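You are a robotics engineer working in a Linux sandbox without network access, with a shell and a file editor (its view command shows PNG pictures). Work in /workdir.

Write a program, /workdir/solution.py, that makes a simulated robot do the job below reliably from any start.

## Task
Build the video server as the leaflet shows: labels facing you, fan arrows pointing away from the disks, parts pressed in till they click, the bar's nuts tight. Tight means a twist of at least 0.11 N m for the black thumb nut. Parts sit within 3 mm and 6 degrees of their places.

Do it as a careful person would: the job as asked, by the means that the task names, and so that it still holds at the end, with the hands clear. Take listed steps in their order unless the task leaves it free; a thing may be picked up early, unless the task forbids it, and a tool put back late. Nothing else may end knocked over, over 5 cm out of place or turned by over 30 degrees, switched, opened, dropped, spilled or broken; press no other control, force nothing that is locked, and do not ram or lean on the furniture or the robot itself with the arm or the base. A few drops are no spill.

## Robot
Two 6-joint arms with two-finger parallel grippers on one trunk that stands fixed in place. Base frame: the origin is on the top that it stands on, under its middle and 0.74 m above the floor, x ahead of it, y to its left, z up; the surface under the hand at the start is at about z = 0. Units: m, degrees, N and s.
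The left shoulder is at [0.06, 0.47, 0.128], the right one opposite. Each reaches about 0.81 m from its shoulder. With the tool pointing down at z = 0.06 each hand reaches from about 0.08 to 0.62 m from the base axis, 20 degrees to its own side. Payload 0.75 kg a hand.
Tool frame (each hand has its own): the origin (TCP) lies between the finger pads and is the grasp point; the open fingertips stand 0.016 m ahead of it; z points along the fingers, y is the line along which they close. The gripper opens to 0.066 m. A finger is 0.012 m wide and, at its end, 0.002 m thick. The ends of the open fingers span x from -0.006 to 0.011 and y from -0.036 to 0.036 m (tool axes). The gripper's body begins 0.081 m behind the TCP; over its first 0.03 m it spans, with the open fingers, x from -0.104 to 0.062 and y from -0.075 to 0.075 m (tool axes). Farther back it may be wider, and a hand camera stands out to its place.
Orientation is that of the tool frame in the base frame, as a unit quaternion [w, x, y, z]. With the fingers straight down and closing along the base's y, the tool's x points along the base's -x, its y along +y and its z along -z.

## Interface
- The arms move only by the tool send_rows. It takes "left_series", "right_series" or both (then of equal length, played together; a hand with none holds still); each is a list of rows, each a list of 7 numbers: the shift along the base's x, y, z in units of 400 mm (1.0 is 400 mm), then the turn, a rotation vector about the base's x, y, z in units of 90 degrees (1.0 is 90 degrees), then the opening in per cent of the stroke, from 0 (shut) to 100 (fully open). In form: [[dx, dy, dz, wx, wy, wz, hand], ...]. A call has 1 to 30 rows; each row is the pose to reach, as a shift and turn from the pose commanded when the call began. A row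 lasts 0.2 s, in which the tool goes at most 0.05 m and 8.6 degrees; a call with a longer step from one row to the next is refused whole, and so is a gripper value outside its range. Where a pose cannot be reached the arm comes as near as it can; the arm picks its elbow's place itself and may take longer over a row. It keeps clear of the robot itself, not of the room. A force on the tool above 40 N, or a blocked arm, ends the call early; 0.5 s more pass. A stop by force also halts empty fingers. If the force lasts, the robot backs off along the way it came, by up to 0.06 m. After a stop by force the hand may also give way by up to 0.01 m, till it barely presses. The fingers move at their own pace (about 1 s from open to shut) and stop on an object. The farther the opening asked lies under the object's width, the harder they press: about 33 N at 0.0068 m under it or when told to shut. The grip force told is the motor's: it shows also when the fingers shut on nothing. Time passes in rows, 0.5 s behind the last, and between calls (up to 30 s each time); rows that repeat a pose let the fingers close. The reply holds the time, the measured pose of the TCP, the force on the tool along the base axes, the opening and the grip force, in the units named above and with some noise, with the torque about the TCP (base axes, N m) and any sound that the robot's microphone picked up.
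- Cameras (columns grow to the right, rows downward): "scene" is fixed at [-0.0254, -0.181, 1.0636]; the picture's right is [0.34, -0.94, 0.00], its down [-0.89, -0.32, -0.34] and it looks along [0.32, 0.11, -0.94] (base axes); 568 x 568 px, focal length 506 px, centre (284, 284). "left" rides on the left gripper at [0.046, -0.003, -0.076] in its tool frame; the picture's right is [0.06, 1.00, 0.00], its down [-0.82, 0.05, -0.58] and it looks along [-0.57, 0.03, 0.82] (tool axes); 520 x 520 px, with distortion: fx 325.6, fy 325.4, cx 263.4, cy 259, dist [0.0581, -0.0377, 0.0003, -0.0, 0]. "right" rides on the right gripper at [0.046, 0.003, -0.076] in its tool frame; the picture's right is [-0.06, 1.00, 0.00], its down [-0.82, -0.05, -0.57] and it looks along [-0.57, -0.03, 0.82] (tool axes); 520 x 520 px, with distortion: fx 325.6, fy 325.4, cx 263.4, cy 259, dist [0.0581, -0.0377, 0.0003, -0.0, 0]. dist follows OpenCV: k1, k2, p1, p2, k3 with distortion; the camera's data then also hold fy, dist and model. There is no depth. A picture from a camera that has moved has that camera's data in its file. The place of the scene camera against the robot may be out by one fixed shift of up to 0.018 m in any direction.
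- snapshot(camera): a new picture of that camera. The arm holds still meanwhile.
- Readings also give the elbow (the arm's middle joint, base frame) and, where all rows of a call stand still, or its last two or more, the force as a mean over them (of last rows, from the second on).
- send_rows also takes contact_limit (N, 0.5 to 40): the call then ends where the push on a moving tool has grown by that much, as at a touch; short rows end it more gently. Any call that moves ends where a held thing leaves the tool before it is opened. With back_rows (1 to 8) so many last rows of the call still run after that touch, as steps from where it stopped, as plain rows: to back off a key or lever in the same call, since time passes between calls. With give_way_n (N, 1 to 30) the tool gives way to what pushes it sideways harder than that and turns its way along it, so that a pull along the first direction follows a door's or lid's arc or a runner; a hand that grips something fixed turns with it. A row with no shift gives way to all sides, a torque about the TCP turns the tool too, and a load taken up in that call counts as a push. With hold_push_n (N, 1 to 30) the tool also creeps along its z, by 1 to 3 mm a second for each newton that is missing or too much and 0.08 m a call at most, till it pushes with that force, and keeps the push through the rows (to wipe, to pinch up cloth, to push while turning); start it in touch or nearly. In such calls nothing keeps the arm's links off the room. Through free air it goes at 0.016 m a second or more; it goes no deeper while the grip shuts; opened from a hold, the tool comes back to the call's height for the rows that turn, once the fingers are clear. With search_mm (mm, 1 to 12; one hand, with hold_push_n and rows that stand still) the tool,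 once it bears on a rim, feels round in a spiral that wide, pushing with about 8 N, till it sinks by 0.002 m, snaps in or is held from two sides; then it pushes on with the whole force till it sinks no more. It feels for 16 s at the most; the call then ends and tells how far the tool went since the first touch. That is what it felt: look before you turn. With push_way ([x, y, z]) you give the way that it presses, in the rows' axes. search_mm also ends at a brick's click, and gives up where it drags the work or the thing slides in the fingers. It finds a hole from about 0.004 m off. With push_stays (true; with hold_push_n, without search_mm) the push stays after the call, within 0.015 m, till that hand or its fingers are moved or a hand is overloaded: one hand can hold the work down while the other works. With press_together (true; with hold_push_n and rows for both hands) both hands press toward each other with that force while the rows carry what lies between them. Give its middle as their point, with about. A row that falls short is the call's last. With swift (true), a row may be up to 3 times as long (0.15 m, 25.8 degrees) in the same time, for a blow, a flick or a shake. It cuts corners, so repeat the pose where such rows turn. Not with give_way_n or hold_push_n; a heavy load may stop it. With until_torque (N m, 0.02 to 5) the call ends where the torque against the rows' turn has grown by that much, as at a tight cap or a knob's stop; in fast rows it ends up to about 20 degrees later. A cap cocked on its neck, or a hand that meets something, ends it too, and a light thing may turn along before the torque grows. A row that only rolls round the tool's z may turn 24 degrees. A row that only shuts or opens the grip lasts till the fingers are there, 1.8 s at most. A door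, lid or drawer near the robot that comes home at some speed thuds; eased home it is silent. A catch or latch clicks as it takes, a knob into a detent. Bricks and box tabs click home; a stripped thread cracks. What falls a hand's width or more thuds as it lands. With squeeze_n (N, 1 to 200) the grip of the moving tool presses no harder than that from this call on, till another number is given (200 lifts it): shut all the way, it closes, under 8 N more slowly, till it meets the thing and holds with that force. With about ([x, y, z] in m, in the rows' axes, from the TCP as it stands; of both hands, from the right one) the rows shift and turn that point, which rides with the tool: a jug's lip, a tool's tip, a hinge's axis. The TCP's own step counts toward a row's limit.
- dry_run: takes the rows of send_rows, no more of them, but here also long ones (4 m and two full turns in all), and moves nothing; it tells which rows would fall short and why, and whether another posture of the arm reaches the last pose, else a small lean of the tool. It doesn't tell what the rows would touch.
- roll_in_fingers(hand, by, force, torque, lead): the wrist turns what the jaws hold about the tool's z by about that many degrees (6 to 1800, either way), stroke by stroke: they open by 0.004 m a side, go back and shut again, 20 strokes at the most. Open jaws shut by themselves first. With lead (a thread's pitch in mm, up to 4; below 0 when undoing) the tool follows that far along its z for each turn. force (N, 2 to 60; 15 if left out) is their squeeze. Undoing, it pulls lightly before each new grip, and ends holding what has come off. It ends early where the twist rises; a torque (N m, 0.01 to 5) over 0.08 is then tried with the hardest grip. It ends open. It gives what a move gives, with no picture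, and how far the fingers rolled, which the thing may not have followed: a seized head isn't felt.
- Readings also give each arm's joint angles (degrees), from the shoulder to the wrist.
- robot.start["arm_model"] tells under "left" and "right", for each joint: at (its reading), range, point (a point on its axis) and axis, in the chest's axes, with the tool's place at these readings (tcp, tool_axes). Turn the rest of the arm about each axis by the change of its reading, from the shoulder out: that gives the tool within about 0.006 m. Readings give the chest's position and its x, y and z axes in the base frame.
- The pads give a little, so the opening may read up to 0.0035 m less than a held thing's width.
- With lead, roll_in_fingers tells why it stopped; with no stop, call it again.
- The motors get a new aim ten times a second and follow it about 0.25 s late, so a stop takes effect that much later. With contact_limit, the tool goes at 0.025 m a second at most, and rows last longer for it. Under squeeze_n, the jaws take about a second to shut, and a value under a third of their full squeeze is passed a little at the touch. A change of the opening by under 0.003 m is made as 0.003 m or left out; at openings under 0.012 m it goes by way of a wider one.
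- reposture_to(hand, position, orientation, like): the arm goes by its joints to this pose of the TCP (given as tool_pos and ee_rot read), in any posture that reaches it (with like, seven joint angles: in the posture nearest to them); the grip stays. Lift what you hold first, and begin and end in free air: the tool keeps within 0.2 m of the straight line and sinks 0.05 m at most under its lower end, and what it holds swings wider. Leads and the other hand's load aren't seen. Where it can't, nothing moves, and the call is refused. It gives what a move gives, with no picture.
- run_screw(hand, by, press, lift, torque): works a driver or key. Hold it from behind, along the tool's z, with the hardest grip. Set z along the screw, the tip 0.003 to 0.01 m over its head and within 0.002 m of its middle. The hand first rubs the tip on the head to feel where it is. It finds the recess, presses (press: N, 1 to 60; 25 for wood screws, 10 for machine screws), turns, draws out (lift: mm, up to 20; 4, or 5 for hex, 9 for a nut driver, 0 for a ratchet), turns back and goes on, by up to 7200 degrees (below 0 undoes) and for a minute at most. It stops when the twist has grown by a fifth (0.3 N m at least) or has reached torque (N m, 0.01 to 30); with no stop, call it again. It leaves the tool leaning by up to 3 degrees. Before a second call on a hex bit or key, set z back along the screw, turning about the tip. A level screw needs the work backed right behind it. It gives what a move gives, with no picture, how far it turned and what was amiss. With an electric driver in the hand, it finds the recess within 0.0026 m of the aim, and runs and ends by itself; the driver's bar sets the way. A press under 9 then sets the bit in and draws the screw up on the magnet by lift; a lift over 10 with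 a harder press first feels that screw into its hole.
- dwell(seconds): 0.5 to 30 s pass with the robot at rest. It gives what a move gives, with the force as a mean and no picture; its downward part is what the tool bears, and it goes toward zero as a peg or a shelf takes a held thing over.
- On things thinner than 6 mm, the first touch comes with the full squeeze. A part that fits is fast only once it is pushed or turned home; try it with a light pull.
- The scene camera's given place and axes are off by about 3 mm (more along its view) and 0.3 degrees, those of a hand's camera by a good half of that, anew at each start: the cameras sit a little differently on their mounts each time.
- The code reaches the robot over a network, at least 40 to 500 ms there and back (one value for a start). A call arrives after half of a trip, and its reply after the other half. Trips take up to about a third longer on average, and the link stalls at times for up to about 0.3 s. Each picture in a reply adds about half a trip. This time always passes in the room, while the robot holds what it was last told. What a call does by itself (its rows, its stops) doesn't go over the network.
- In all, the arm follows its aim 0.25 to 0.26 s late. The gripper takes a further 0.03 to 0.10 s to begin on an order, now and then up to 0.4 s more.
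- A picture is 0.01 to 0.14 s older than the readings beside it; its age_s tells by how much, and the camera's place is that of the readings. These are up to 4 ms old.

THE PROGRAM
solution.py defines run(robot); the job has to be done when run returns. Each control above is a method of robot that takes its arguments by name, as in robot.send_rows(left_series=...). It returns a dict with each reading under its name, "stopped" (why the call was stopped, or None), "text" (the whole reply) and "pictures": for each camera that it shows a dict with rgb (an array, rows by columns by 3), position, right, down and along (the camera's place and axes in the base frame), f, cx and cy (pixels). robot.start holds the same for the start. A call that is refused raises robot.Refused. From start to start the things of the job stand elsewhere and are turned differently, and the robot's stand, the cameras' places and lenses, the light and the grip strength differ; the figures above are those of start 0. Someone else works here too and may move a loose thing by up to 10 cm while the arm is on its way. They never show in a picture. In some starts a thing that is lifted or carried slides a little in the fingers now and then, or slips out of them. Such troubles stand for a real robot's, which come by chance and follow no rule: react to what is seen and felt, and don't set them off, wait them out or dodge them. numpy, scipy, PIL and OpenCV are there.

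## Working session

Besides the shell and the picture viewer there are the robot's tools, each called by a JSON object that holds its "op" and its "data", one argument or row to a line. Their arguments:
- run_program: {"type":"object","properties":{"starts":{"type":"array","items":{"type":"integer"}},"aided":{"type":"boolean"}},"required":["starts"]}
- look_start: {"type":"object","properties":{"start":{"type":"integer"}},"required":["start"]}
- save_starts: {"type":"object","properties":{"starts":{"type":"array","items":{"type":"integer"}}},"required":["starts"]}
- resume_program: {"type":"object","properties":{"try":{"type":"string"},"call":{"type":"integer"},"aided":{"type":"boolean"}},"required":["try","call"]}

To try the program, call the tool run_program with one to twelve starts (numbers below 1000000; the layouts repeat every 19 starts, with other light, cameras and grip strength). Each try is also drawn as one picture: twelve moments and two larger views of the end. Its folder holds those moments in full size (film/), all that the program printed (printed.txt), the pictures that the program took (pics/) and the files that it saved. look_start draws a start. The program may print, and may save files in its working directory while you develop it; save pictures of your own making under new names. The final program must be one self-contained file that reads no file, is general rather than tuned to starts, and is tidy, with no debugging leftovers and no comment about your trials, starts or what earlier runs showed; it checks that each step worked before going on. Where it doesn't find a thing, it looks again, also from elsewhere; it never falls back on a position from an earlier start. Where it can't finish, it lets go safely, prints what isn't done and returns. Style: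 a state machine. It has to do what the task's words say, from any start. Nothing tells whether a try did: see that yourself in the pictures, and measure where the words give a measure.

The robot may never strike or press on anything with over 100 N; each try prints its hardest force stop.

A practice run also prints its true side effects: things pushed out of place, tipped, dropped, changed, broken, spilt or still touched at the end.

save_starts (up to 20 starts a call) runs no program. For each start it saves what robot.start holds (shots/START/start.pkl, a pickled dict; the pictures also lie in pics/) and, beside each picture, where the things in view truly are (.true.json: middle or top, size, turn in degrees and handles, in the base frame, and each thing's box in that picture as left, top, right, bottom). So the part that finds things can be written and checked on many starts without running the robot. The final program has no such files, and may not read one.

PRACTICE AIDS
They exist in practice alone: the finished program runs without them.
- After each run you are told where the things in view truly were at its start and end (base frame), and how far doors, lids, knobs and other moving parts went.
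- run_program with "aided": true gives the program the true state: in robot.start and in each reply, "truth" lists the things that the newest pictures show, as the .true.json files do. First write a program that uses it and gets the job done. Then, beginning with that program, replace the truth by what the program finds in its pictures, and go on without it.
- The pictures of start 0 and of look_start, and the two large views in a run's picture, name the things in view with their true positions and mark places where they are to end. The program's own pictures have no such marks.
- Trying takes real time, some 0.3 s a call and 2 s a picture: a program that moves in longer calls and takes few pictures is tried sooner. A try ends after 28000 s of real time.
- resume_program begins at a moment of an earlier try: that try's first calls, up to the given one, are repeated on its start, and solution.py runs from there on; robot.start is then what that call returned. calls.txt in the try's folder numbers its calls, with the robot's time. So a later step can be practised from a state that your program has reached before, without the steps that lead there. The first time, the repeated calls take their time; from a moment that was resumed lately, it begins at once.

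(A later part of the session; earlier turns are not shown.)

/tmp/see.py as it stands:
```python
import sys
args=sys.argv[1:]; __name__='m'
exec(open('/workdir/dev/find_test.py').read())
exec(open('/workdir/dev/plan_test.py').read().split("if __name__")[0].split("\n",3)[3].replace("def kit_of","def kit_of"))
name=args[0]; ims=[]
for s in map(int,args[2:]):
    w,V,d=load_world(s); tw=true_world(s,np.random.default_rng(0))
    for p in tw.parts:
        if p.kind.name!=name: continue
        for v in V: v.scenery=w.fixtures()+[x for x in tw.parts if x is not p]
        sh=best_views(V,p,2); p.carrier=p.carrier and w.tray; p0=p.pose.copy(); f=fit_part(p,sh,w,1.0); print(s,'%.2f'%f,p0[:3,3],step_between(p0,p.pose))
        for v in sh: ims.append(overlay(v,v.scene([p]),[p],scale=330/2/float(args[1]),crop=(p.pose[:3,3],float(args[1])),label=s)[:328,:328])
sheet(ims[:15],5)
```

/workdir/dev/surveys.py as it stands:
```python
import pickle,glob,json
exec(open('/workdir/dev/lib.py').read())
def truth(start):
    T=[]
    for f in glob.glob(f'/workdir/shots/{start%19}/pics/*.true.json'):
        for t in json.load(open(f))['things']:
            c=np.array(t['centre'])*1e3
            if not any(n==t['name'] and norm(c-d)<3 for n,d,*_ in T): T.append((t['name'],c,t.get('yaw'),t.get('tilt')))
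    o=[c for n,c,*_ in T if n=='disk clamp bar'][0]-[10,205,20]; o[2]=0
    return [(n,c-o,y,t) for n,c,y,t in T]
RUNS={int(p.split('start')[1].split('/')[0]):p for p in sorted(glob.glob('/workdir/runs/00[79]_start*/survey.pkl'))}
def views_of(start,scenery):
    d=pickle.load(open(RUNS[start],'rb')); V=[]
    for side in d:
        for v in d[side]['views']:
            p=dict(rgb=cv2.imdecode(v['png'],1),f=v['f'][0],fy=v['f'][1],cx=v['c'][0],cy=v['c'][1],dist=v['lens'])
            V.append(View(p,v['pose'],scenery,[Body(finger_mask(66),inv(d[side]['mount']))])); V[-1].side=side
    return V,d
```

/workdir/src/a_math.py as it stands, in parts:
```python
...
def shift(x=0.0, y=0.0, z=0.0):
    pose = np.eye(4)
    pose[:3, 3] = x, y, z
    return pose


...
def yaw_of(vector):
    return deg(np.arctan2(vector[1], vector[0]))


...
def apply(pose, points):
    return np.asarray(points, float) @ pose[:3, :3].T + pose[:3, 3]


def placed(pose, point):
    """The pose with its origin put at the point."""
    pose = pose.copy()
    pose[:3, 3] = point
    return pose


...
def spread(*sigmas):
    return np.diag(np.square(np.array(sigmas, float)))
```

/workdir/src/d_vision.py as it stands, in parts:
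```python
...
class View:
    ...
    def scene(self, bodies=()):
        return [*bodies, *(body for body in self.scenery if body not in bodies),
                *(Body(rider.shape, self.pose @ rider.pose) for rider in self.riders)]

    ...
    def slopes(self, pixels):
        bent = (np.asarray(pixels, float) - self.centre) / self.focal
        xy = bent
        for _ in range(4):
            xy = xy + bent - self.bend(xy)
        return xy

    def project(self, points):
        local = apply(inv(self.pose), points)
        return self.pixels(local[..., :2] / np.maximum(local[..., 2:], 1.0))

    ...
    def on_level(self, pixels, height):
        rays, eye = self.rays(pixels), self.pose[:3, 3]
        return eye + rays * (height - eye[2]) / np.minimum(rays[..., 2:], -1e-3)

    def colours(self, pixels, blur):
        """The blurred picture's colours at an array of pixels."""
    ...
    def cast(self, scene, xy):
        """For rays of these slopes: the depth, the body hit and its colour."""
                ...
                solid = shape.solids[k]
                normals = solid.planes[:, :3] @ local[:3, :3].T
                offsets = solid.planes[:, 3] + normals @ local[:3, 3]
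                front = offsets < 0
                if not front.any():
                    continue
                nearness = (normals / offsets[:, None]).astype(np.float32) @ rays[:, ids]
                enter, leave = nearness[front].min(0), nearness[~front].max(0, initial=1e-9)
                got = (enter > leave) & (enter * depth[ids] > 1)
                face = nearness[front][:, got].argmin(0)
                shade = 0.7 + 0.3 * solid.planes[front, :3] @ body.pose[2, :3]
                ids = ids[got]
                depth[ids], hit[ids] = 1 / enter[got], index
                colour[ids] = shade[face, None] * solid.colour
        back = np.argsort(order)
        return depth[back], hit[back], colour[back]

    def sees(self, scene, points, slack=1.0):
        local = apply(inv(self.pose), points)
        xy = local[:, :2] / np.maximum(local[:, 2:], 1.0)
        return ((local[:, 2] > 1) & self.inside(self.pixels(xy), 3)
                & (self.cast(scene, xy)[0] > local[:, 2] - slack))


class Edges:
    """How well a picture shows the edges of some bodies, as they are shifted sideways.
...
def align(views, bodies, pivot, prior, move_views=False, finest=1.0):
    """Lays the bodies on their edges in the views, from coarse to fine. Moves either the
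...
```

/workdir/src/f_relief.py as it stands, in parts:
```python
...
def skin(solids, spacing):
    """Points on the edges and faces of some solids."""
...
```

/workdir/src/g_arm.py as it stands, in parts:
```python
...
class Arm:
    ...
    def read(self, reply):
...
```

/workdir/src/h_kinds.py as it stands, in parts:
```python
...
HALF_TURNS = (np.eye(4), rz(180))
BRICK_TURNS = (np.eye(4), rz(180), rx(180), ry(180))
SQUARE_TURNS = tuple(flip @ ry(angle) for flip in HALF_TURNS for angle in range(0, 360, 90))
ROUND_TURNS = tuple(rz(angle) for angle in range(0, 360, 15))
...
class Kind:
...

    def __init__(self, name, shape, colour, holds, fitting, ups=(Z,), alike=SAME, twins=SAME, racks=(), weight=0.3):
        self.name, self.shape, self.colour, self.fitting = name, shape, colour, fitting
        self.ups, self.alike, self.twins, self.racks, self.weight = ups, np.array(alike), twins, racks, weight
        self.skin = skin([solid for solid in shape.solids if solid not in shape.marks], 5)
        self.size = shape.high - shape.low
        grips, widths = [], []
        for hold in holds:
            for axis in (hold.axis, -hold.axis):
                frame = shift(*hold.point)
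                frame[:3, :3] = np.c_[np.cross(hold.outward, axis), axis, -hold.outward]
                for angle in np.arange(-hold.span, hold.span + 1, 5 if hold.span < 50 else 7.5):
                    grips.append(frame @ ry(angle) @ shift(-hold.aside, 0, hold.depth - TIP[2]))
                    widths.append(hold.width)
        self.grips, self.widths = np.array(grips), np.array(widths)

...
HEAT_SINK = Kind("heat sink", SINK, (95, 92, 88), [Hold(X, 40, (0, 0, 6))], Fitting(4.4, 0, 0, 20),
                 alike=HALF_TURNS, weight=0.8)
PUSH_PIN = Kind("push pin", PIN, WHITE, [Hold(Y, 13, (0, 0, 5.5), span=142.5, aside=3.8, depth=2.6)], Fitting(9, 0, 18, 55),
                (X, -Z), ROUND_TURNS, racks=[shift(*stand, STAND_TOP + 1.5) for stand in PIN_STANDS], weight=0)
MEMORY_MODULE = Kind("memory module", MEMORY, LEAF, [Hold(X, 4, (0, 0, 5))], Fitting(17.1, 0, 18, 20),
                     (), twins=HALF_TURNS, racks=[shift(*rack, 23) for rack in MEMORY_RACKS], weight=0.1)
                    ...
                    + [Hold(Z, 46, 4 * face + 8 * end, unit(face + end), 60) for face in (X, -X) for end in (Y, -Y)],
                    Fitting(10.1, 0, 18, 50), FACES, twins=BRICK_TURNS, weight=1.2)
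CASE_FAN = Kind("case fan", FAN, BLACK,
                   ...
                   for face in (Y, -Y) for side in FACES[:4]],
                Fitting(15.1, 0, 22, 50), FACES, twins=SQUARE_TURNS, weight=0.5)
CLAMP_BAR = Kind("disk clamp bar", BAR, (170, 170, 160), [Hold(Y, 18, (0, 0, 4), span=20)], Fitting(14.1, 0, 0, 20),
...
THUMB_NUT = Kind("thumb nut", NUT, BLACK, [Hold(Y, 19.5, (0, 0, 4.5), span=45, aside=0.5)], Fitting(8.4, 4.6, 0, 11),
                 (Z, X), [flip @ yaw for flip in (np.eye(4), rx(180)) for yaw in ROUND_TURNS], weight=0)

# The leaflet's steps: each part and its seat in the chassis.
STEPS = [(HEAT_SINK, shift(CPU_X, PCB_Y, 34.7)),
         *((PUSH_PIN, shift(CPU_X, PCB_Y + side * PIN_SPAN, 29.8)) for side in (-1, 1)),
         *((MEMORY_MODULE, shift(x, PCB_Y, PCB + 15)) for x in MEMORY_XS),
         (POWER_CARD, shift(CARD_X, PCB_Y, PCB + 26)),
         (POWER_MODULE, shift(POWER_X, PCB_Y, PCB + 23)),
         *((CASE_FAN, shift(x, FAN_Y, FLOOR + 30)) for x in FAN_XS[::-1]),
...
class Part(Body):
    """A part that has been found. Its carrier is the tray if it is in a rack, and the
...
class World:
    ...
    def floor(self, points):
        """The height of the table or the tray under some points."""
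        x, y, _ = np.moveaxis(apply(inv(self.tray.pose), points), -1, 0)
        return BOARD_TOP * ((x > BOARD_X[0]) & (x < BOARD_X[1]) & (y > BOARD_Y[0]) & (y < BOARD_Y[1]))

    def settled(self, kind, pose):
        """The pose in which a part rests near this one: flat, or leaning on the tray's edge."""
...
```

View /workdir/v/a.png

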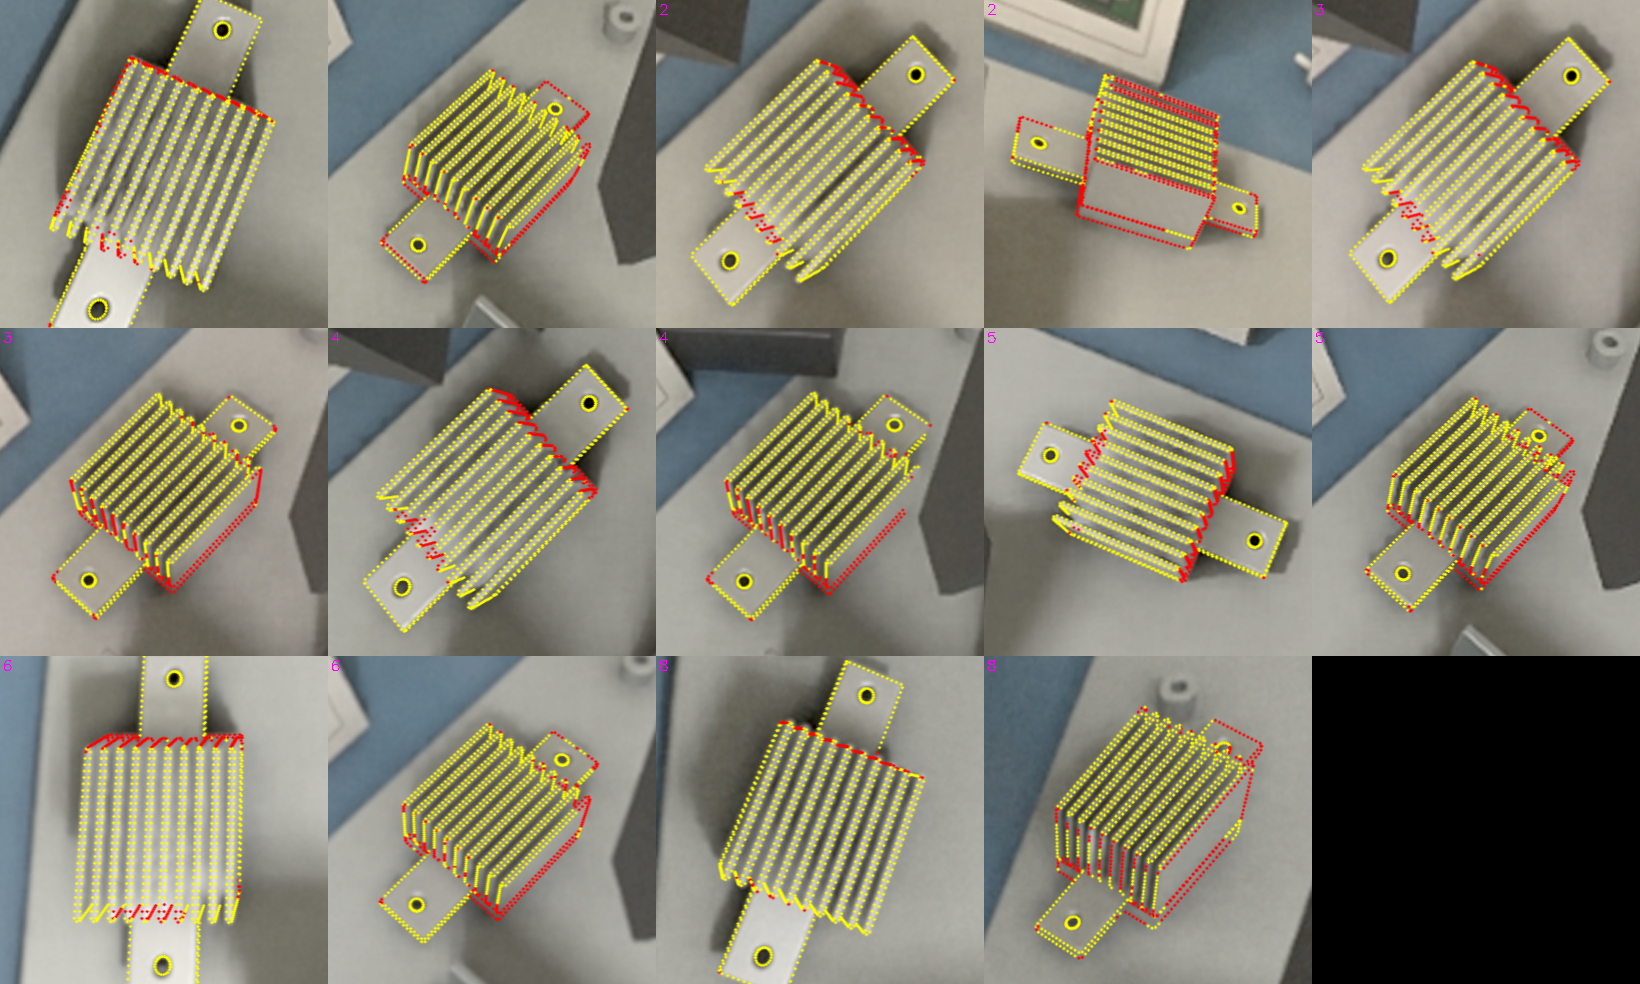

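```bash
cd /workdir; python /tmp/see.py "case fan" 60 0 2 5 6 9; cp v/a.png v/b.png;  python /tmp/see.py "thumb nut" 22 0 1 2 6
```

```text
0 0.58 [ -72.  -386.    19.4] [-0.21 -2.17 -1.64  0.62 -0.38 -1.82]
0 0.79 [ 274.  -331.    12.5] [ 0.86 -0.36 -0.73  0.22  0.05 -0.02]
2 0.54 [-139.     -2.     18.62] [-0.15  0.04  0.13 -1.97 -0.43 -1.63]
2 0.36 [-124.  -365.    20.5] [ 0.29 -0.15 -0.3   0.7  -0.82 -8.14]
5 0.27 [  37.  -413.    12.5] [ 0.47 -2.13  0.72  1.41  0.26 -1.  ]
5 0.49 [ 252.  -283.    12.5] [ 1.32 -0.52 -0.63 -0.09 -0.09  0.41]
6 0.93 [ 261.  -365.    12.5] [ 1.29 -1.14 -0.54  0.31  0.1   0.29]
6 0.65 [-119.  -413.    12.5] [-0.02 -2.79  1.04  1.97  0.08  8.7 ]
9 0.88 [ -88.  -370.    20.5] [-0.44 -1.47 -0.98  0.23  0.25 10.86]
9 0.63 [  30.  -440.    12.5] [ 0.66 -1.76 -1.12  0.25 -0.15 -0.23]
0 0.87 [154.    -3.    14.05] [ 0.25  0.55  0.4  -0.13 -0.01  0.6 ]
0 0.92 [274.   266.     6.05] [ 1.65 -0.31  0.24 -0.03 -0.1  -0.16]
1 0.81 [160.   304.    14.05] [ 0.89 -0.08  0.29 -0.03  0.06 -0.58]
1 0.86 [-86.   347.    14.05] [-0.23  0.14  0.32 -0.11 -0.13 -0.79]
2 0.74 [133.   318.    14.05] [ 0.07  0.38  0.55 -0.11  0.05  0.44]
2 0.98 [137.   145.    14.05] [ 0.2   0.01 -0.07 -0.05 -0.11 -0.57]
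6 0.98 [141.   180.    14.05] [ 0.19  0.04  0.06 -0.03 -0.06 -0.65]
6 0.87 [245.   359.     6.05] [ 1.59  0.56  0.29 -0.08 -0.07  0.62]
```

View /workdir/v/b.png

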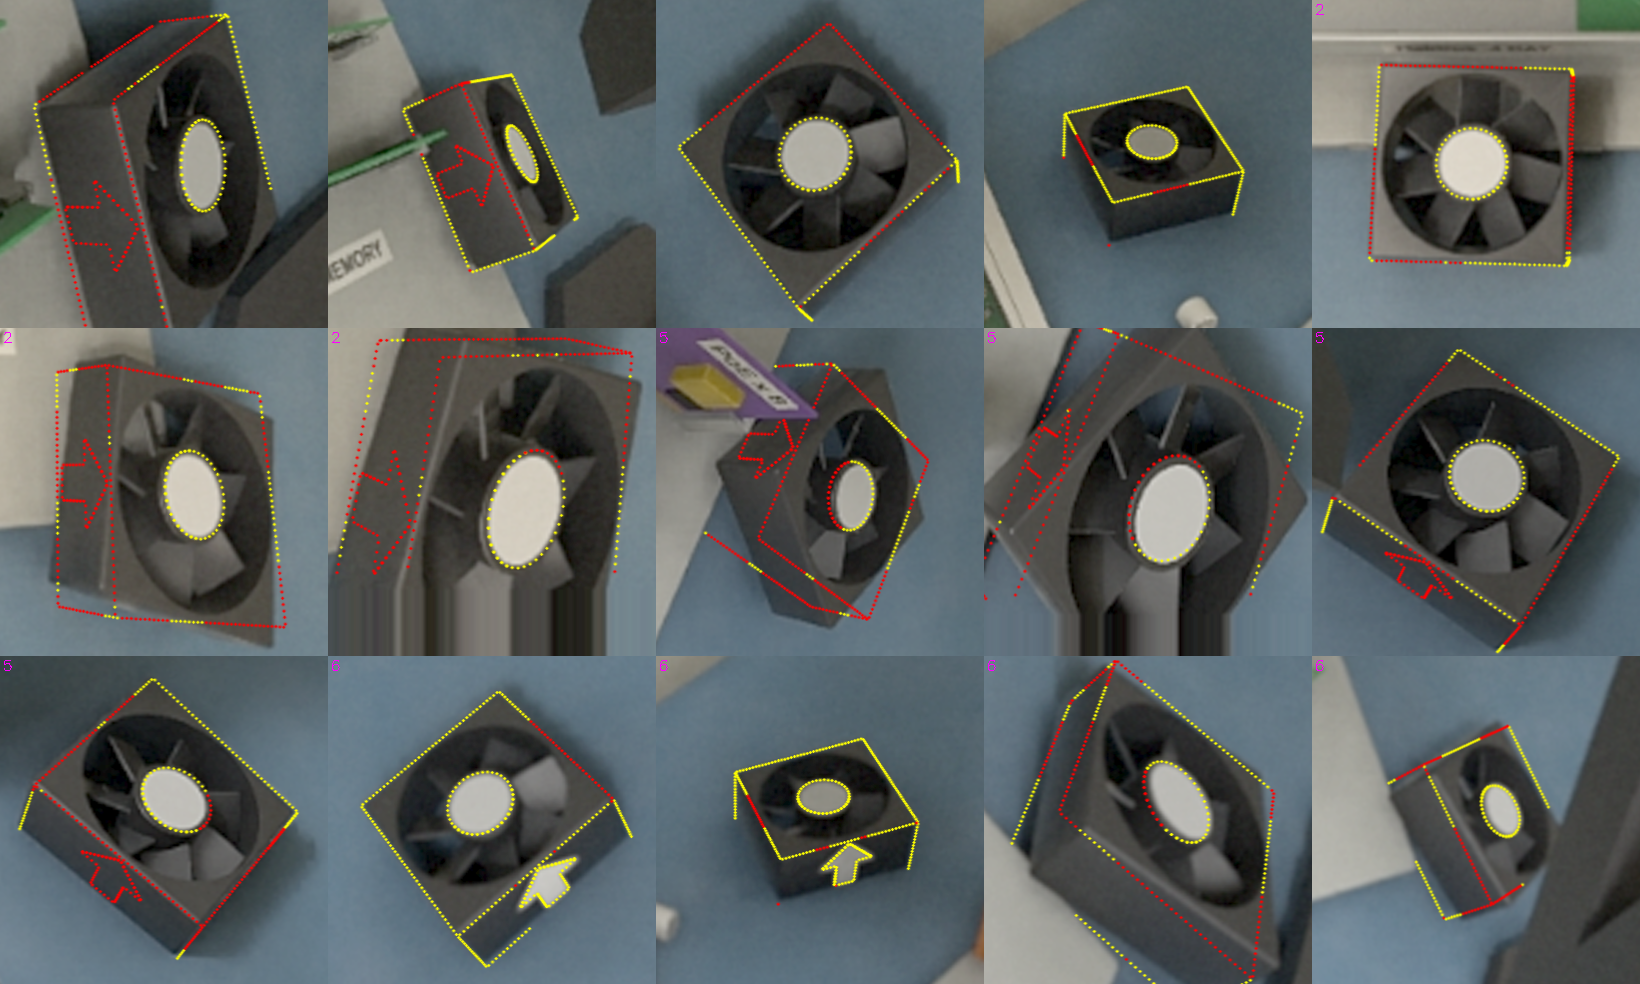

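View /workdir/v/a.png

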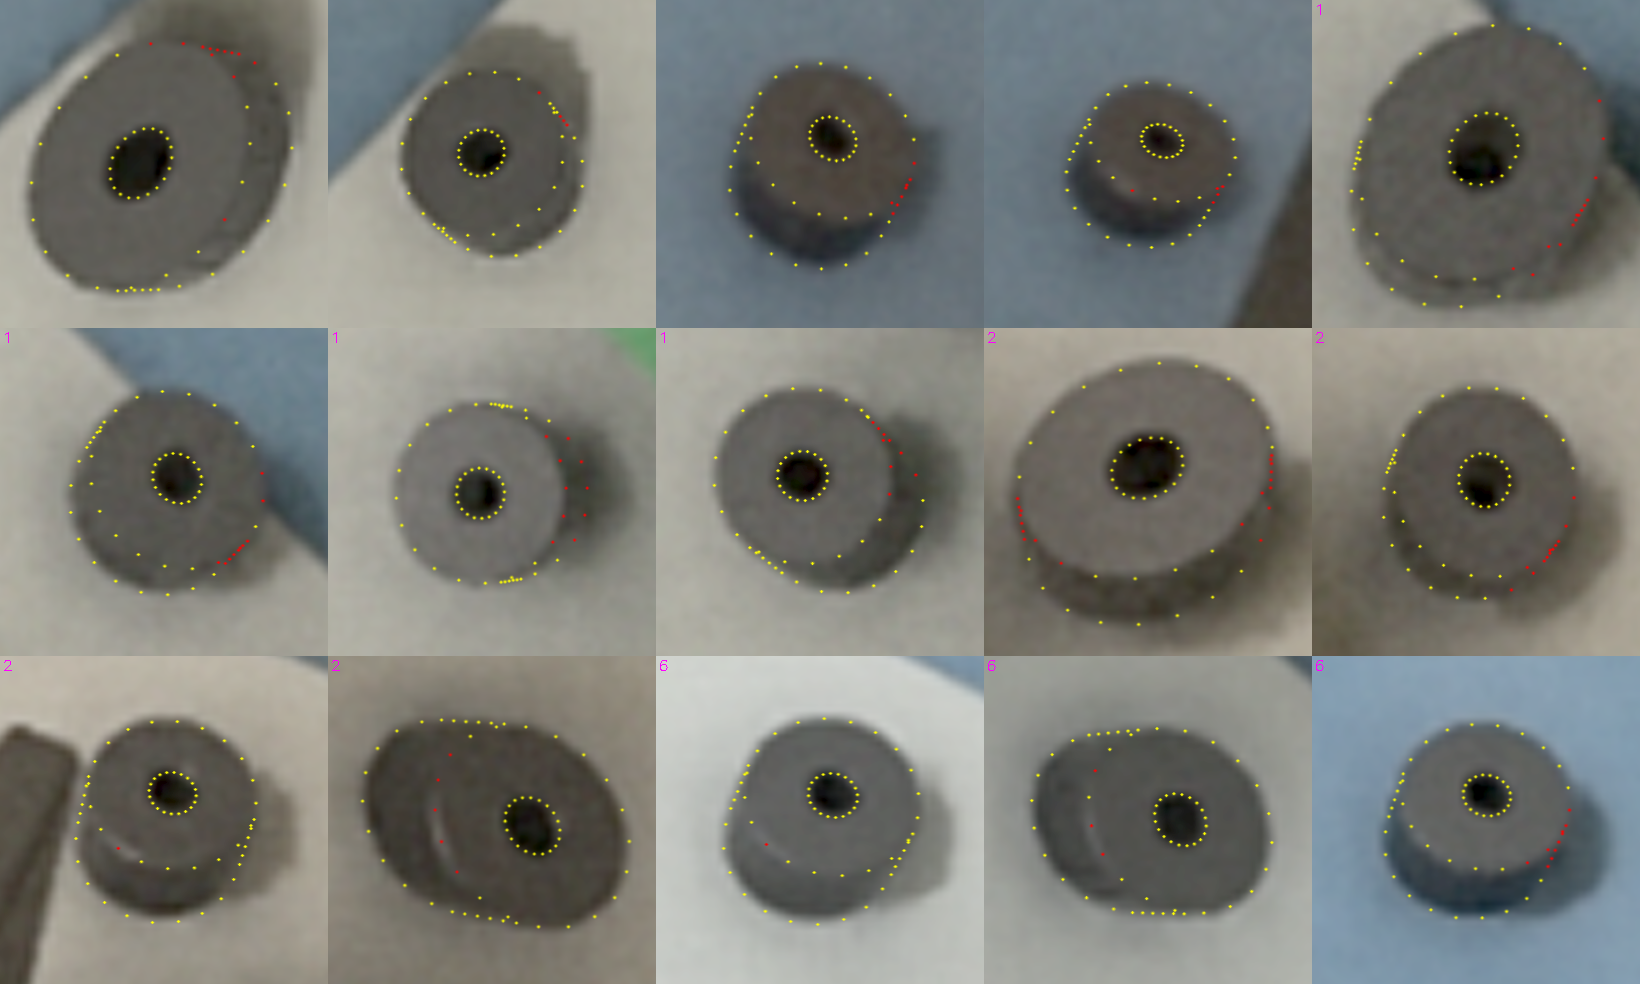

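```bash
cd /workdir; python /tmp/see.py "memory module" 65 0 3 ; cp v/a.png v/b.png;  python /tmp/see.py "camera power card" 75 1 3 4 7; python - <<'E'
import cv2,numpy as np
a=cv2.imread('/workdir/v/a.png'); b=cv2.imread('/workdir/v/b.png'); cv2.imwrite('/workdir/v/a.png',np.vstack([b,a]))
E
```

```text
0 0.52 [ -55. -305.   23.] [-0.09 -0.49 -0.14  0.19  0.1  -0.05]
0 0.62 [ -13. -305.   23.] [ 0.16 -0.05  0.02  0.08 -0.32 -0.01]
3 0.48 [ -55. -305.   23.] [ 0.13 -0.33 -0.03  0.05 -0.07  0.1 ]
3 0.44 [ -13. -305.   23.] [ 0.12 -0.24  0.02  0.03  0.36  0.1 ]
1 0.49 [  32. -310.   34.] [-0.02 -0.31  0.11  0.18 -0.18  0.15]
3 0.53 [  32. -310.   34.] [ 0.37 -0.3   0.13  0.04 -0.03  0.09]
4 0.51 [  32. -310.   34.] [ 0.29 -0.25  0.14  0.04 -0.14  0.04]
7 0.51 [  32. -310.   34.] [ 0.14 -0.1   0.16  0.04 -0.08  0.05]
```

View /workdir/v/a.png

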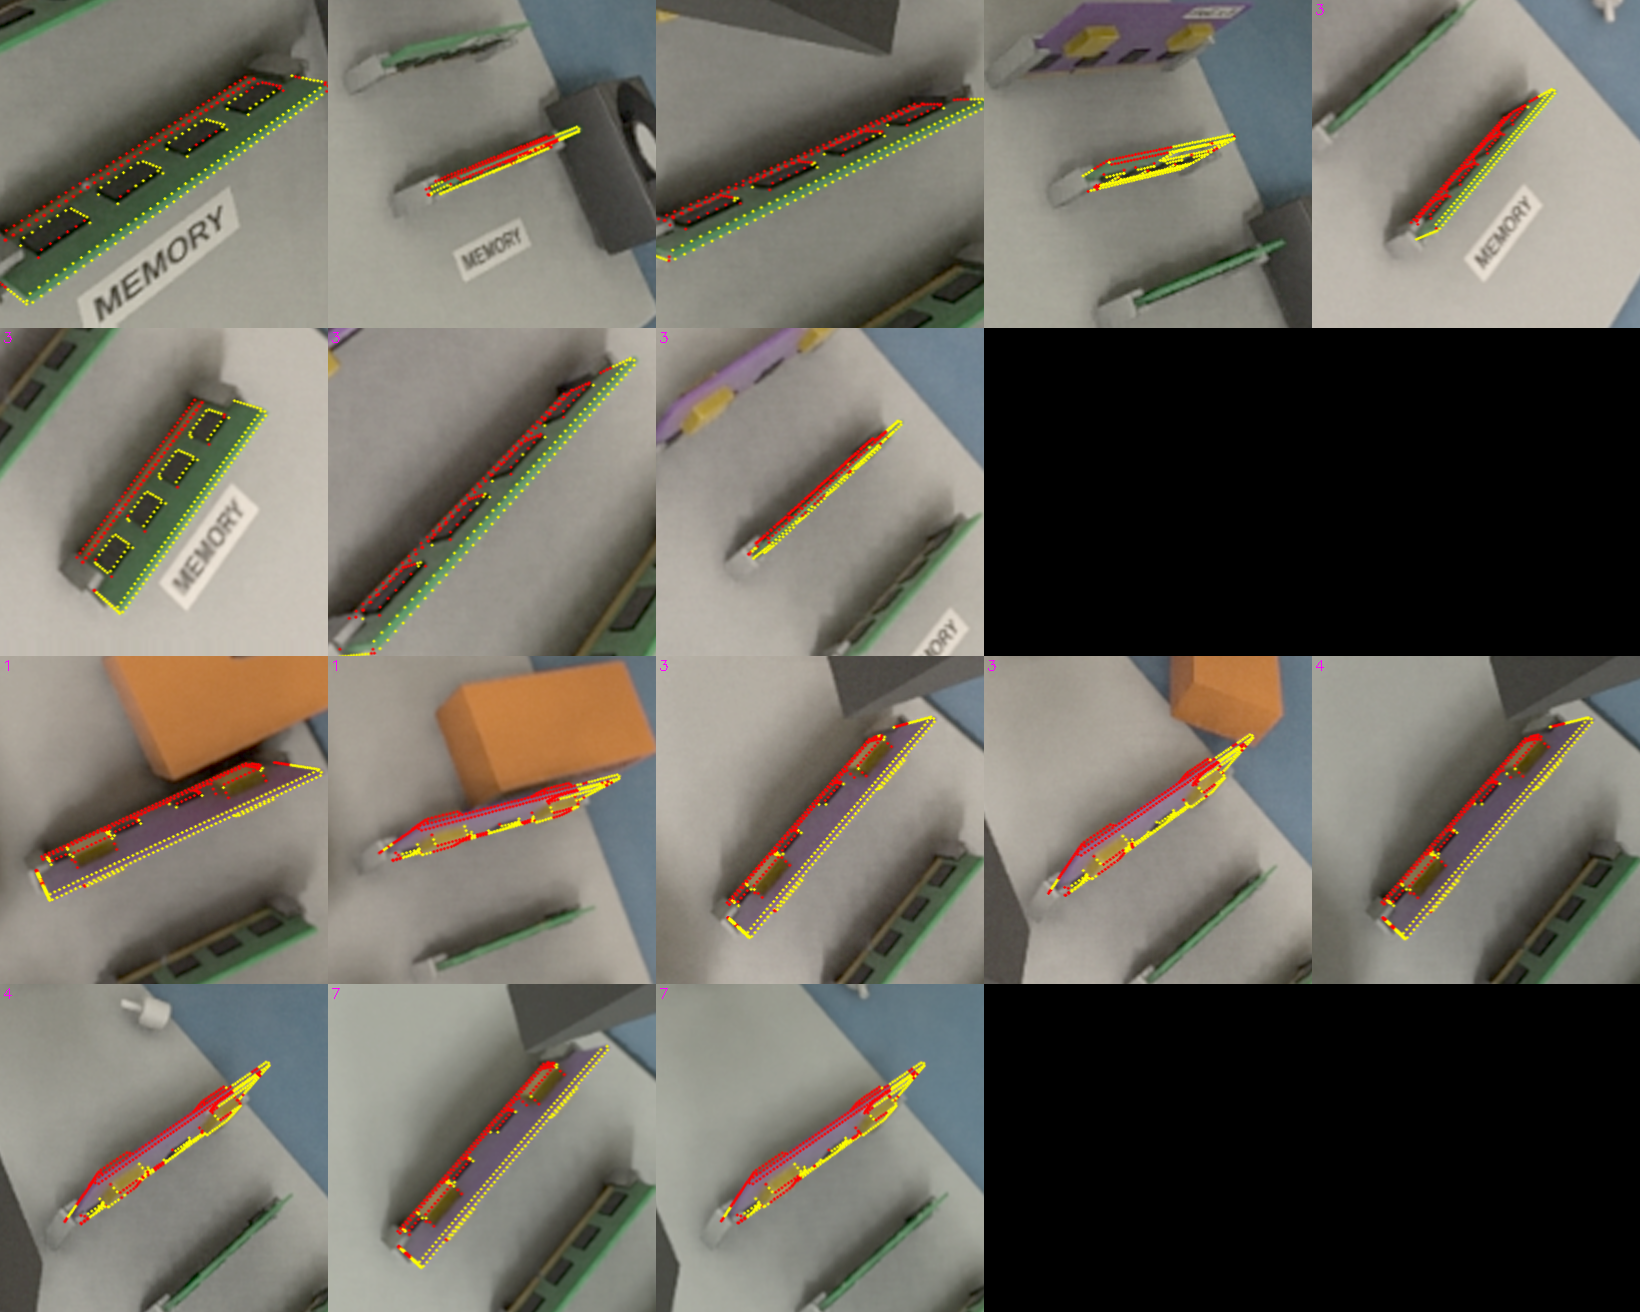

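```bash
cd /workdir; cat > src/i_finding.py <<'E'
# ----------------------------------------------------------------------------
# Finding the parts in pictures
# ----------------------------------------------------------------------------

PITCH = 2.0
CELLS = np.stack(np.meshgrid(np.arange(-340, 440, PITCH), np.arange(-660, 520, PITCH), [0.0], indexing="ij"), -1)[:, :, 0]
TONES = np.array([[1 / 3, 1 / 3, 1 / 3], [1.4, -1.4, 0], [0.7, 0.7, -1.4]], np.float32)


def tone(colours):
    """Brightness and hue of colours, on a scale where light adds."""
    return np.log(np.asarray(colours, np.float32) + 6) @ TONES.T


def blurred(values, weights, size):
    """The weighted mean round each cell, and the weight that went into it."""
    def box_blur(image):
        return cv2.blur(cv2.blur(image.astype(np.float32), (size, size)), (size, size))
    total = box_blur(weights)
    if values.ndim > weights.ndim:
        weights, total = weights[..., None], total[..., None]
    return box_blur(values * weights) / (total + 1e-3), total


def peaks_of(image, size, least):
    return np.argwhere((image == cv2.dilate(image, np.ones((size, size)))) & (image > least))


class Ground:
    """The bare table and tray as a picture shows them, seen from above and freed from the light."""

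    def __init__(self, view, world):
        self.view, eye = view, view.pose[:3, 3]
        reach, rough = np.clip(2.1 * eye[2], 330, 520), CELLS[::6, ::6]
        i, j = np.nonzero(view.inside(view.project(rough)) & (norm(rough - eye, axis=2) < reach))
        self.window = np.s_[6 * i.min(initial=60):6 * i.max(initial=61), 6 * j.min(initial=90):6 * j.max(initial=91)]
        self.points = points = CELLS[self.window].copy()
        points[..., 2] = world.floor(points)
        pixels = view.project(points)
        shown = view.inside(pixels, 3) & (norm(points - eye, axis=2) < reach)
        shown[shown] = view.sees(view.scene(), points[shown], 0.06)
        self.colours = tone(view.colours(pixels, 1.0))
        self.shown, self.change = np.zeros_like(shown), np.zeros_like(self.colours)
        self.bare = np.where(points[..., 2:] > 0, tone(BOARD), tone(TABLE))
        change = self.colours - self.bare
        for level in (0, BOARD_TOP):
            mask = cv2.erode((shown & (points[..., 2] == level)).astype(np.uint8), np.ones((3, 3))) > 0
            usual = mask & (norm(change[..., 1:], axis=2) < 0.45)
            if usual.sum() < 100:
                continue
            light = typical = np.median(change[usual], axis=0)
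            for scatter in (0.3, 0.2):
                weights = mask * np.exp(-0.5 * ((change - light) ** 2).sum(2) / scatter ** 2)
                light = typical + blurred(change - typical, weights, 35)[0]
            self.shown |= mask
            self.change[mask] = (change - light)[mask]

    def patches(self, kind):
        """The patches that have this sort's colour and about its size: how clearly, and where."""
        way = tone(kind.colour) - self.bare
        along = (self.change * way).sum(2) / (way * way).sum(2)
        aside = norm(self.change - np.clip(along, 0, 1.6)[..., None] * way, axis=2)
        likeness = np.clip(along, 0, 1) * np.exp(-0.5 * (aside / (0.2 + 0.3 * norm(way, axis=2))) ** 2)
        size = int(np.sort(kind.size)[1] / PITCH / 3) * 2 + 1
        (inner, seen), (outer, _) = blurred(likeness, self.shown, size), blurred(likeness, self.shown, 3 * size)
        contrast = (inner - outer) * np.minimum(2 * seen, 1)
        return [(contrast[tuple(spot)], self, likeness, spot) for spot in peaks_of(contrast, 2 * size + 1, 0.13)]

    def outline_guesses(self, kind, likeness, spot):
        """How well the sort's outline covers a patch, and the poses in which it does best."""
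        point, reach = self.points[tuple(spot)], int(0.3 * kind.size.max() / PITCH) + 2
        half = int(0.8 * kind.size.max() / PITCH) + 6
        shown, coloured = (cv2.getRectSubPix(np.pad(image.astype(np.float32), 1), (2 * (half + reach) + 1,) * 2,
                                             (spot[1] + 1.0, spot[0] + 1.0))
                           for image in (self.shown, likeness * self.shown))
        guesses = []
        for attitude in kind.outlines:
            corners = apply(attitude, kind.shape.corners)
            pose = placed(attitude, point - Z * corners[:, 2].min())
            corners = self.view.on_level(self.view.project(corners + pose[:3, 3]), point[2])[:, :2] - point[:2]
            middle = (corners.min(0) + corners.max(0)) / 2
            inside = np.zeros((2 * half + 1,) * 2, np.uint8)
            for solid in np.split(np.rint(8 * ((corners - middle) / PITCH + half)).astype(np.int32), kind.shape.starts[1:]):
                cv2.fillConvexPoly(inside, cv2.convexHull(solid[:, ::-1]), 1, shift=3)
            rim = cv2.dilate(inside, np.ones((7, 7))) - inside
            (filled, area), (spilt, border) = ([cv2.matchTemplate(image, mask.astype(np.float32), cv2.TM_CCORR)
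                                                for image in (coloured, shown)] for mask in (inside, rim))
            score = filled / (0.75 * area + 0.25 * inside.sum() + 1) - spilt / (border + 1)
            best = np.unravel_index(score.argmax(), score.shape)
            guesses.append((score[best], shift(*(np.array(best) - reach) * PITCH - middle) @ pose))
        guesses.sort(key=lambda guess: -guess[0])
        poses = []
        for score, pose in guesses:
            rivals = sum(np.allclose(np.abs(pose[2, :3]), np.abs(other[2, :3])) for other in poses)
            if score > guesses[0][0] - (0.25, 0.1, 0.06, -1)[rivals]:
                poses.append(pose)
        return guesses[0][0], self.view, poses

    def hole_guesses(self):
        """Poses of the heat sink, which has the tray's colour, by the two dark holes in its lugs."""
        ring = np.pad(np.zeros((3, 3), np.uint8), 1, constant_values=1)
        depth = (cv2.erode(self.colours[..., 0], ring) - self.colours[..., 0]) * self.shown
        spots = tuple(peaks_of(depth, 5, 0.25).T)
        pixels = self.view.project(self.points[spots])
        for level in (0, BOARD_TOP):
            holes = self.view.on_level(pixels, level + 7.5)
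            for i, j in np.argwhere(np.triu(np.abs(norm(holes[:, None] - holes, axis=2) - 2 * PIN_SPAN) < 3)):
                pose = shift(*(holes[i] + holes[j]) / 2 + 6.5 * Z) @ rz(yaw_of(holes[i] - holes[j]) + 90)
                yield min(depth[spots][[i, j]]), self.view, [pose]


def best_views(views, part, count=3):
    """The views that show most of a part."""
    points = apply(part.pose, part.kind.skin[::max(1, len(part.kind.skin) // 60)])

    def worth(view):
        pixels = view.project(points)
        if not view.inside(pixels).any():
            return 0
        seen = view.sees([body for body in view.scene() if body is not part], points, 2).mean()
        return seen ** 2 * cv2.contourArea(cv2.convexHull(pixels.astype(np.float32))) ** 0.5

    rated = sorted(((worth(view), k) for k, view in enumerate(views)), reverse=True)
    return [views[k] for value, k in rated[:count] if value > 0.25 * rated[0][0]]


def hue_agreement(part, views):
    """How well the pictures agree with the part's colours, from 0 to 1."""
    points, misses = apply(part.pose, 0.85 * part.kind.skin[::max(1, len(part.kind.skin) // 80)]), []
    for view in views:
        pixels = view.project(points)
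        _, hit, expected = view.cast(view.scene([part]), view.slopes(pixels))
        shown = view.inside(pixels) & (hit == 0)
        if shown.any():
            misses += list(norm((tone(view.colours(pixels[shown], 1.0)) - tone(expected[shown]))[:, 1:], axis=1))
    return 1 / (1 + (np.median(misses) / (0.6 + 0.3 * norm(tone(part.kind.colour)[1:]))) ** 4) if misses else 0


def rate(part, fit, views):
    part.share = fit.share * min(fit.count / 20, 1) * hue_agreement(part, views)
    return part.share


def fit_part(part, views, world, doubt):
    """Lays a resting part on its edges; doubt is how far it may be off, in mm."""
    if part.carrier:
        prior = spread(0.3, 0.4, 0.3, 0.4, 0.4, 0.3)
    else:
        part.pose = world.settled(part.kind, part.pose)
        tilt = 0.5 + (np.abs(part.pose[2, :3]).max() < 0.999) * (1 + doubt / 3)
        prior = spread(doubt, doubt, 0.2 + tilt / 2, tilt, tilt, min(10, deg(1.6 * doubt / part.kind.size.max())))
    return rate(part, align(views, [part], part.pose[:3, 3], prior), views)


def tell_twins(part):
    """Turns a part so that its marks agree with its pictures. Returns the likelier poses."""
    poses = [part.pose @ twin for twin in part.kind.twins]
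    evidence = np.zeros(len(poses))
    for view in part.views if len(poses) > 1 else ():
        for k, part.pose in enumerate(poses):
            edges = Edges(view, view.scene([part]), [part], part.pose[:3, 3], reach=1.5, marks_only=True)
            if edges.count:
                evidence[k] += edges.weight @ (edges.likeness.max(1) - 0.5)
    order = np.argsort(-evidence)
    part.pose, part.evidence = poses[order[0]], evidence[order]
    poses = [poses[k] for k in order if evidence[k] > evidence.max() - 6]
    part.turned_right = len(poses) == 1
    return poses


class Finder:
    """Searches pictures for the parts that are missing."""

    def __init__(self, world):
        self.world = world

    def missing(self):
        wanted = collections.Counter(kind for kind, _ in STEPS)
        return wanted - collections.Counter(part.kind for part in self.world.parts)

    def search(self, views):
        for kind in self.missing():
            self.keep(self.in_racks(kind, views))
        grounds = [Ground(view, self.world) for view in views]
        for kind, count in sorted(self.missing().items(), key=lambda item: -item[0].size.prod()):
            if kind.ups:
                self.keep(self.on_ground(kind, grounds, count))
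        return grounds

    def keep(self, parts):
        for part in sorted(parts, key=lambda part: -part.share):
            if part.kind in self.missing() and part.share > part.kind.least_share and not any(
                    norm(part.pose[:3, 3] - other.pose[:3, 3]) < (part.kind.size.min() + other.kind.size.min()) / 2
                    for other in self.world.parts):
                self.world.parts.append(part)
                for view in part.views:
                    view.scenery.append(part)

    def confirm(self, part, views):
        part.views = best_views(views, part, 6)
        if part.views and part.share > 0.6 * part.kind.least_share:
            tell_twins(part)
            fit_part(part, part.views[:3], self.world, 2)
        return part

    def in_racks(self, kind, views):
        for rack in kind.racks:
            part = Part(kind, self.world.tray.pose @ rack, self.world.tray)
            fit_part(part, best_views(views, part, 2), self.world, 0)
            yield self.confirm(part, views)

    def sightings(self, kind, grounds, count):
        if kind is HEAT_SINK:
            return [guess for ground in grounds for guess in ground.hole_guesses()]
        patches = sorted((patch for ground in grounds for patch in ground.patches(kind)), key=lambda patch: -patch[0])
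        points, sightings = [], []
        for _, ground, likeness, spot in patches:
            point = ground.points[tuple(spot)]
            if (len(points) < 6 + 5 * count and ground.view.sees(self.world.parts, point[None])[0]
                    and sum(norm(point - other) < 0.7 * kind.size.max() for other in points) < 2):
                points.append(point)
                sightings.append(ground.outline_guesses(kind, likeness, spot))
        return sightings

    def on_ground(self, kind, grounds, count):
        views, sure, parts = [ground.view for ground in grounds], [], []
        for score, view, poses in sorted(self.sightings(kind, grounds, count), key=lambda sighting: -sighting[0]):
            if len(parts) < 4 + 3 * count and score > 0.2 and view.sees(sure, poses[0][None, :3, 3], 0)[0]:
                guesses = [Part(kind, pose) for pose in poses]
                shown = best_views(views, guesses[0], 2) or [view]
                best = max(guesses, key=lambda guess: fit_part(guess, shown, self.world, 2 + kind.size.max() / 25))
                parts.append(self.confirm(best, views))
                sure += [best] * int(best.share > kind.least_share + 0.15)
                if len(sure) == count:
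                    break
        return parts


E
python - <<'E'
p='/workdir/src/h_kinds.py'; s=open(p).read()
s=s.replace('''racks=(), weight=0.3):
        self.name, self.shape, self.colour, self.fitting = name, shape, colour, fitting
''','''racks=(),
                 weight=0.3, least_share=0.4):
        self.name, self.shape, self.colour, self.fitting = name, shape, colour, fitting
        self.least_share = least_share
''')
s=s.replace("alike=HALF_TURNS, weight=0.8)","alike=HALF_TURNS, weight=0.8, least_share=0.6)")
s=s.replace("for stand in PIN_STANDS], weight=0)","for stand in PIN_STANDS],\n                weight=0, least_share=0.72)")
s=s.replace("for yaw in ROUND_TURNS], weight=0)","for yaw in ROUND_TURNS],\n                 weight=0, least_share=0.72)")
s=s.replace("twins=BRICK_TURNS, weight=1.2)","twins=BRICK_TURNS, weight=1.2, least_share=0.6)").replace("twins=SQUARE_TURNS, weight=0.5)","twins=SQUARE_TURNS, weight=0.5, least_share=0.55)")
open(p,'w').write(s)
p='/workdir/src/d_vision.py'; s=open(p).read()
s=s.replace("got = (enter > leave) & (enter * depth[ids] > 1)","got = enter > np.maximum(leave, 1 / depth[ids])")
open(p,'w').write(s)
E
cat > /tmp/par.sh <<'E'
#!/bin/bash
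# usage: par.sh script "args1" "args2"
python $1 $2 > /tmp/par1.txt 2>&1 & python $1 $3 > /tmp/par2.txt 2>&1; wait; cat /tmp/par1.txt /tmp/par2.txt
E
chmod +x /tmp/par.sh; /tmp/par.sh dev/find_test.py "0 1 2 3 4 5" "6 7 8 9 10 12"
```

```text
0 cpu 8.5 memory 0.55 [6], memory 0.52 [10], card 0.55 [35], red 0.71 [114], yellow 0.76 [121], green 0.51 [62], blue 0.48 [123], disk 0.95, power 0.98 [162], sink 0.70, fan 0.84 e1.8 [?0], **fan 0.76 e2.8[ -72. -388.   17.] [?0], nut 0.90, nut 0.89 e1.7, pin 0.93, pin 0.92 MISSING []
1 cpu 11.3 memory 0.57 [23], memory 0.50 [10], card 0.42 [13], red 0.73 [136], yellow 0.66 [52], green 0.62 [83], blue 0.50 [86], disk 0.98, power 0.79 [?0], sink 0.67, fan 0.87 [129], fan 0.67 [115], nut 0.90, nut 0.86, pin 0.94, pin 0.85 MISSING []
2 cpu 11.8 memory 0.59 [50], memory 0.54 [31], card 0.65 [47], red 0.64 [157], yellow 0.56 [52], green 0.58 [80], blue 0.46 [88], disk 0.96, power 0.80 [25], sink 0.69, fan 0.81 e2.4 [?0], fan 0.62 e2.2 [?0], nut 0.93, nut 0.78, pin 0.98, **pin 0.98 e144.0[ 203. -418.    6.] MISSING []
3 cpu 11.9 memory 0.55 [23], card 0.43 [9], red 0.57 [204], yellow 0.45 [48], green 0.47 [111], disk 0.98, power 0.80 e2.0 [23], sink 0.82, fan 0.79 e1.5 [51], nut 0.93, nut 0.88, pin 0.94 e1.9 MISSING ['push pin', 'memory module', 'case fan', 'blue disk']
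4 cpu 13.8 memory 0.55 [18], memory 0.43 [11], card 0.43 [17], red 0.57 [194], green 0.50 [104], disk 0.97, power 0.95 [84], nut 0.93, nut 0.86 MISSING ['heat sink', 'push pin', 'push pin', 'case fan', 'case fan', 'yellow disk', 'blue disk']
5 cpu 11.9 memory 0.76 [19], memory 0.57 [8], card 0.55 [23], red 0.66 [173], green 0.57 [133], disk 0.99, power 0.96 [?3], sink 0.76, **fan 0.70 e2.5[  37. -415.   15.] [?0], fan 0.66 e2.2 [?0], nut 0.89, nut 0.86, **pin 0.98 e314.9[ 184. -369.    6.] MISSING ['push pin', 'yellow disk', 'blue disk']
6 cpu 9.2 memory 0.82 [25], memory 0.77 [?0], card 0.60 [25], red 0.74 [140], yellow 0.67 [56], green 0.64 [82], blue 0.55 [90], disk 0.99, power 0.81 [39], fan 0.94 e2.3 [157], **fan 0.79 e3.0[-117. -411.   18.] [?0], nut 0.97, nut 0.85 e1.8, pin 0.88 MISSING ['heat sink', 'push pin']
7 cpu 10.7 memory 0.58 [24], memory 0.44 [11], card 0.46 [19], red 0.60 [199], green 0.54 [116], disk 0.98, power 0.81 e2.2 [81], sink 0.78, fan 0.84 e1.8 [?0], nut 0.89, nut 0.87, pin 0.91, pin 0.91 MISSING ['case fan', 'yellow disk', 'blue disk']
8 cpu 8.9 memory 0.63 [?0], memory 0.54 [?2], card 0.47 [34], red 0.58 [211], yellow 0.44 [47], green 0.43 [104], disk 0.99, power 0.75 [38], fan 0.76 [156], nut 0.92, pin 0.92 MISSING ['heat sink', 'push pin', 'case fan', 'blue disk', 'thumb nut']
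9 cpu 7.7 memory 0.63 [8], memory 0.60 [8], card 0.59 [41], red 0.72 [122], yellow 0.75 [118], green 0.62 [68], blue 0.60 [153], disk 0.99, power 0.93 [183], sink 0.83, fan 0.90 e2.2 [104], **fan 0.86 e2.7[  31. -442.   11.] [?0], nut 0.92, nut 0.87, pin 0.97, pin 0.96 MISSING []
10 cpu 8.9 memory 0.65 [?5], memory 0.52 [?3], card 0.46 [31], red 0.71 [135], yellow 0.64 [51], green 0.65 [84], blue 0.63 [99], disk 0.99, power 0.92 [194], sink 0.82, fan 0.89 [158], fan 0.85 e1.8 [?0], nut 0.93 e1.8, nut 0.77, **pin 0.88 e99.0[  99. -324.   14.] MISSING ['push pin']
12 cpu 8.5 memory 0.80 [22], memory 0.74 [?0], card 0.58 [20], red 0.70 [110], yellow 0.75 [120], green 0.45 [51], blue 0.56 [119], disk 0.99, power 0.92 [113], fan 0.86 e1.9 [?0], fan 0.84 e1.7 [?0], nut 0.80, **pin 0.98 e99.0[  60. -454.    7.], **pin 0.93 e99.0[ 167. -406.    6.] MISSING ['heat sink', 'thumb nut']
```

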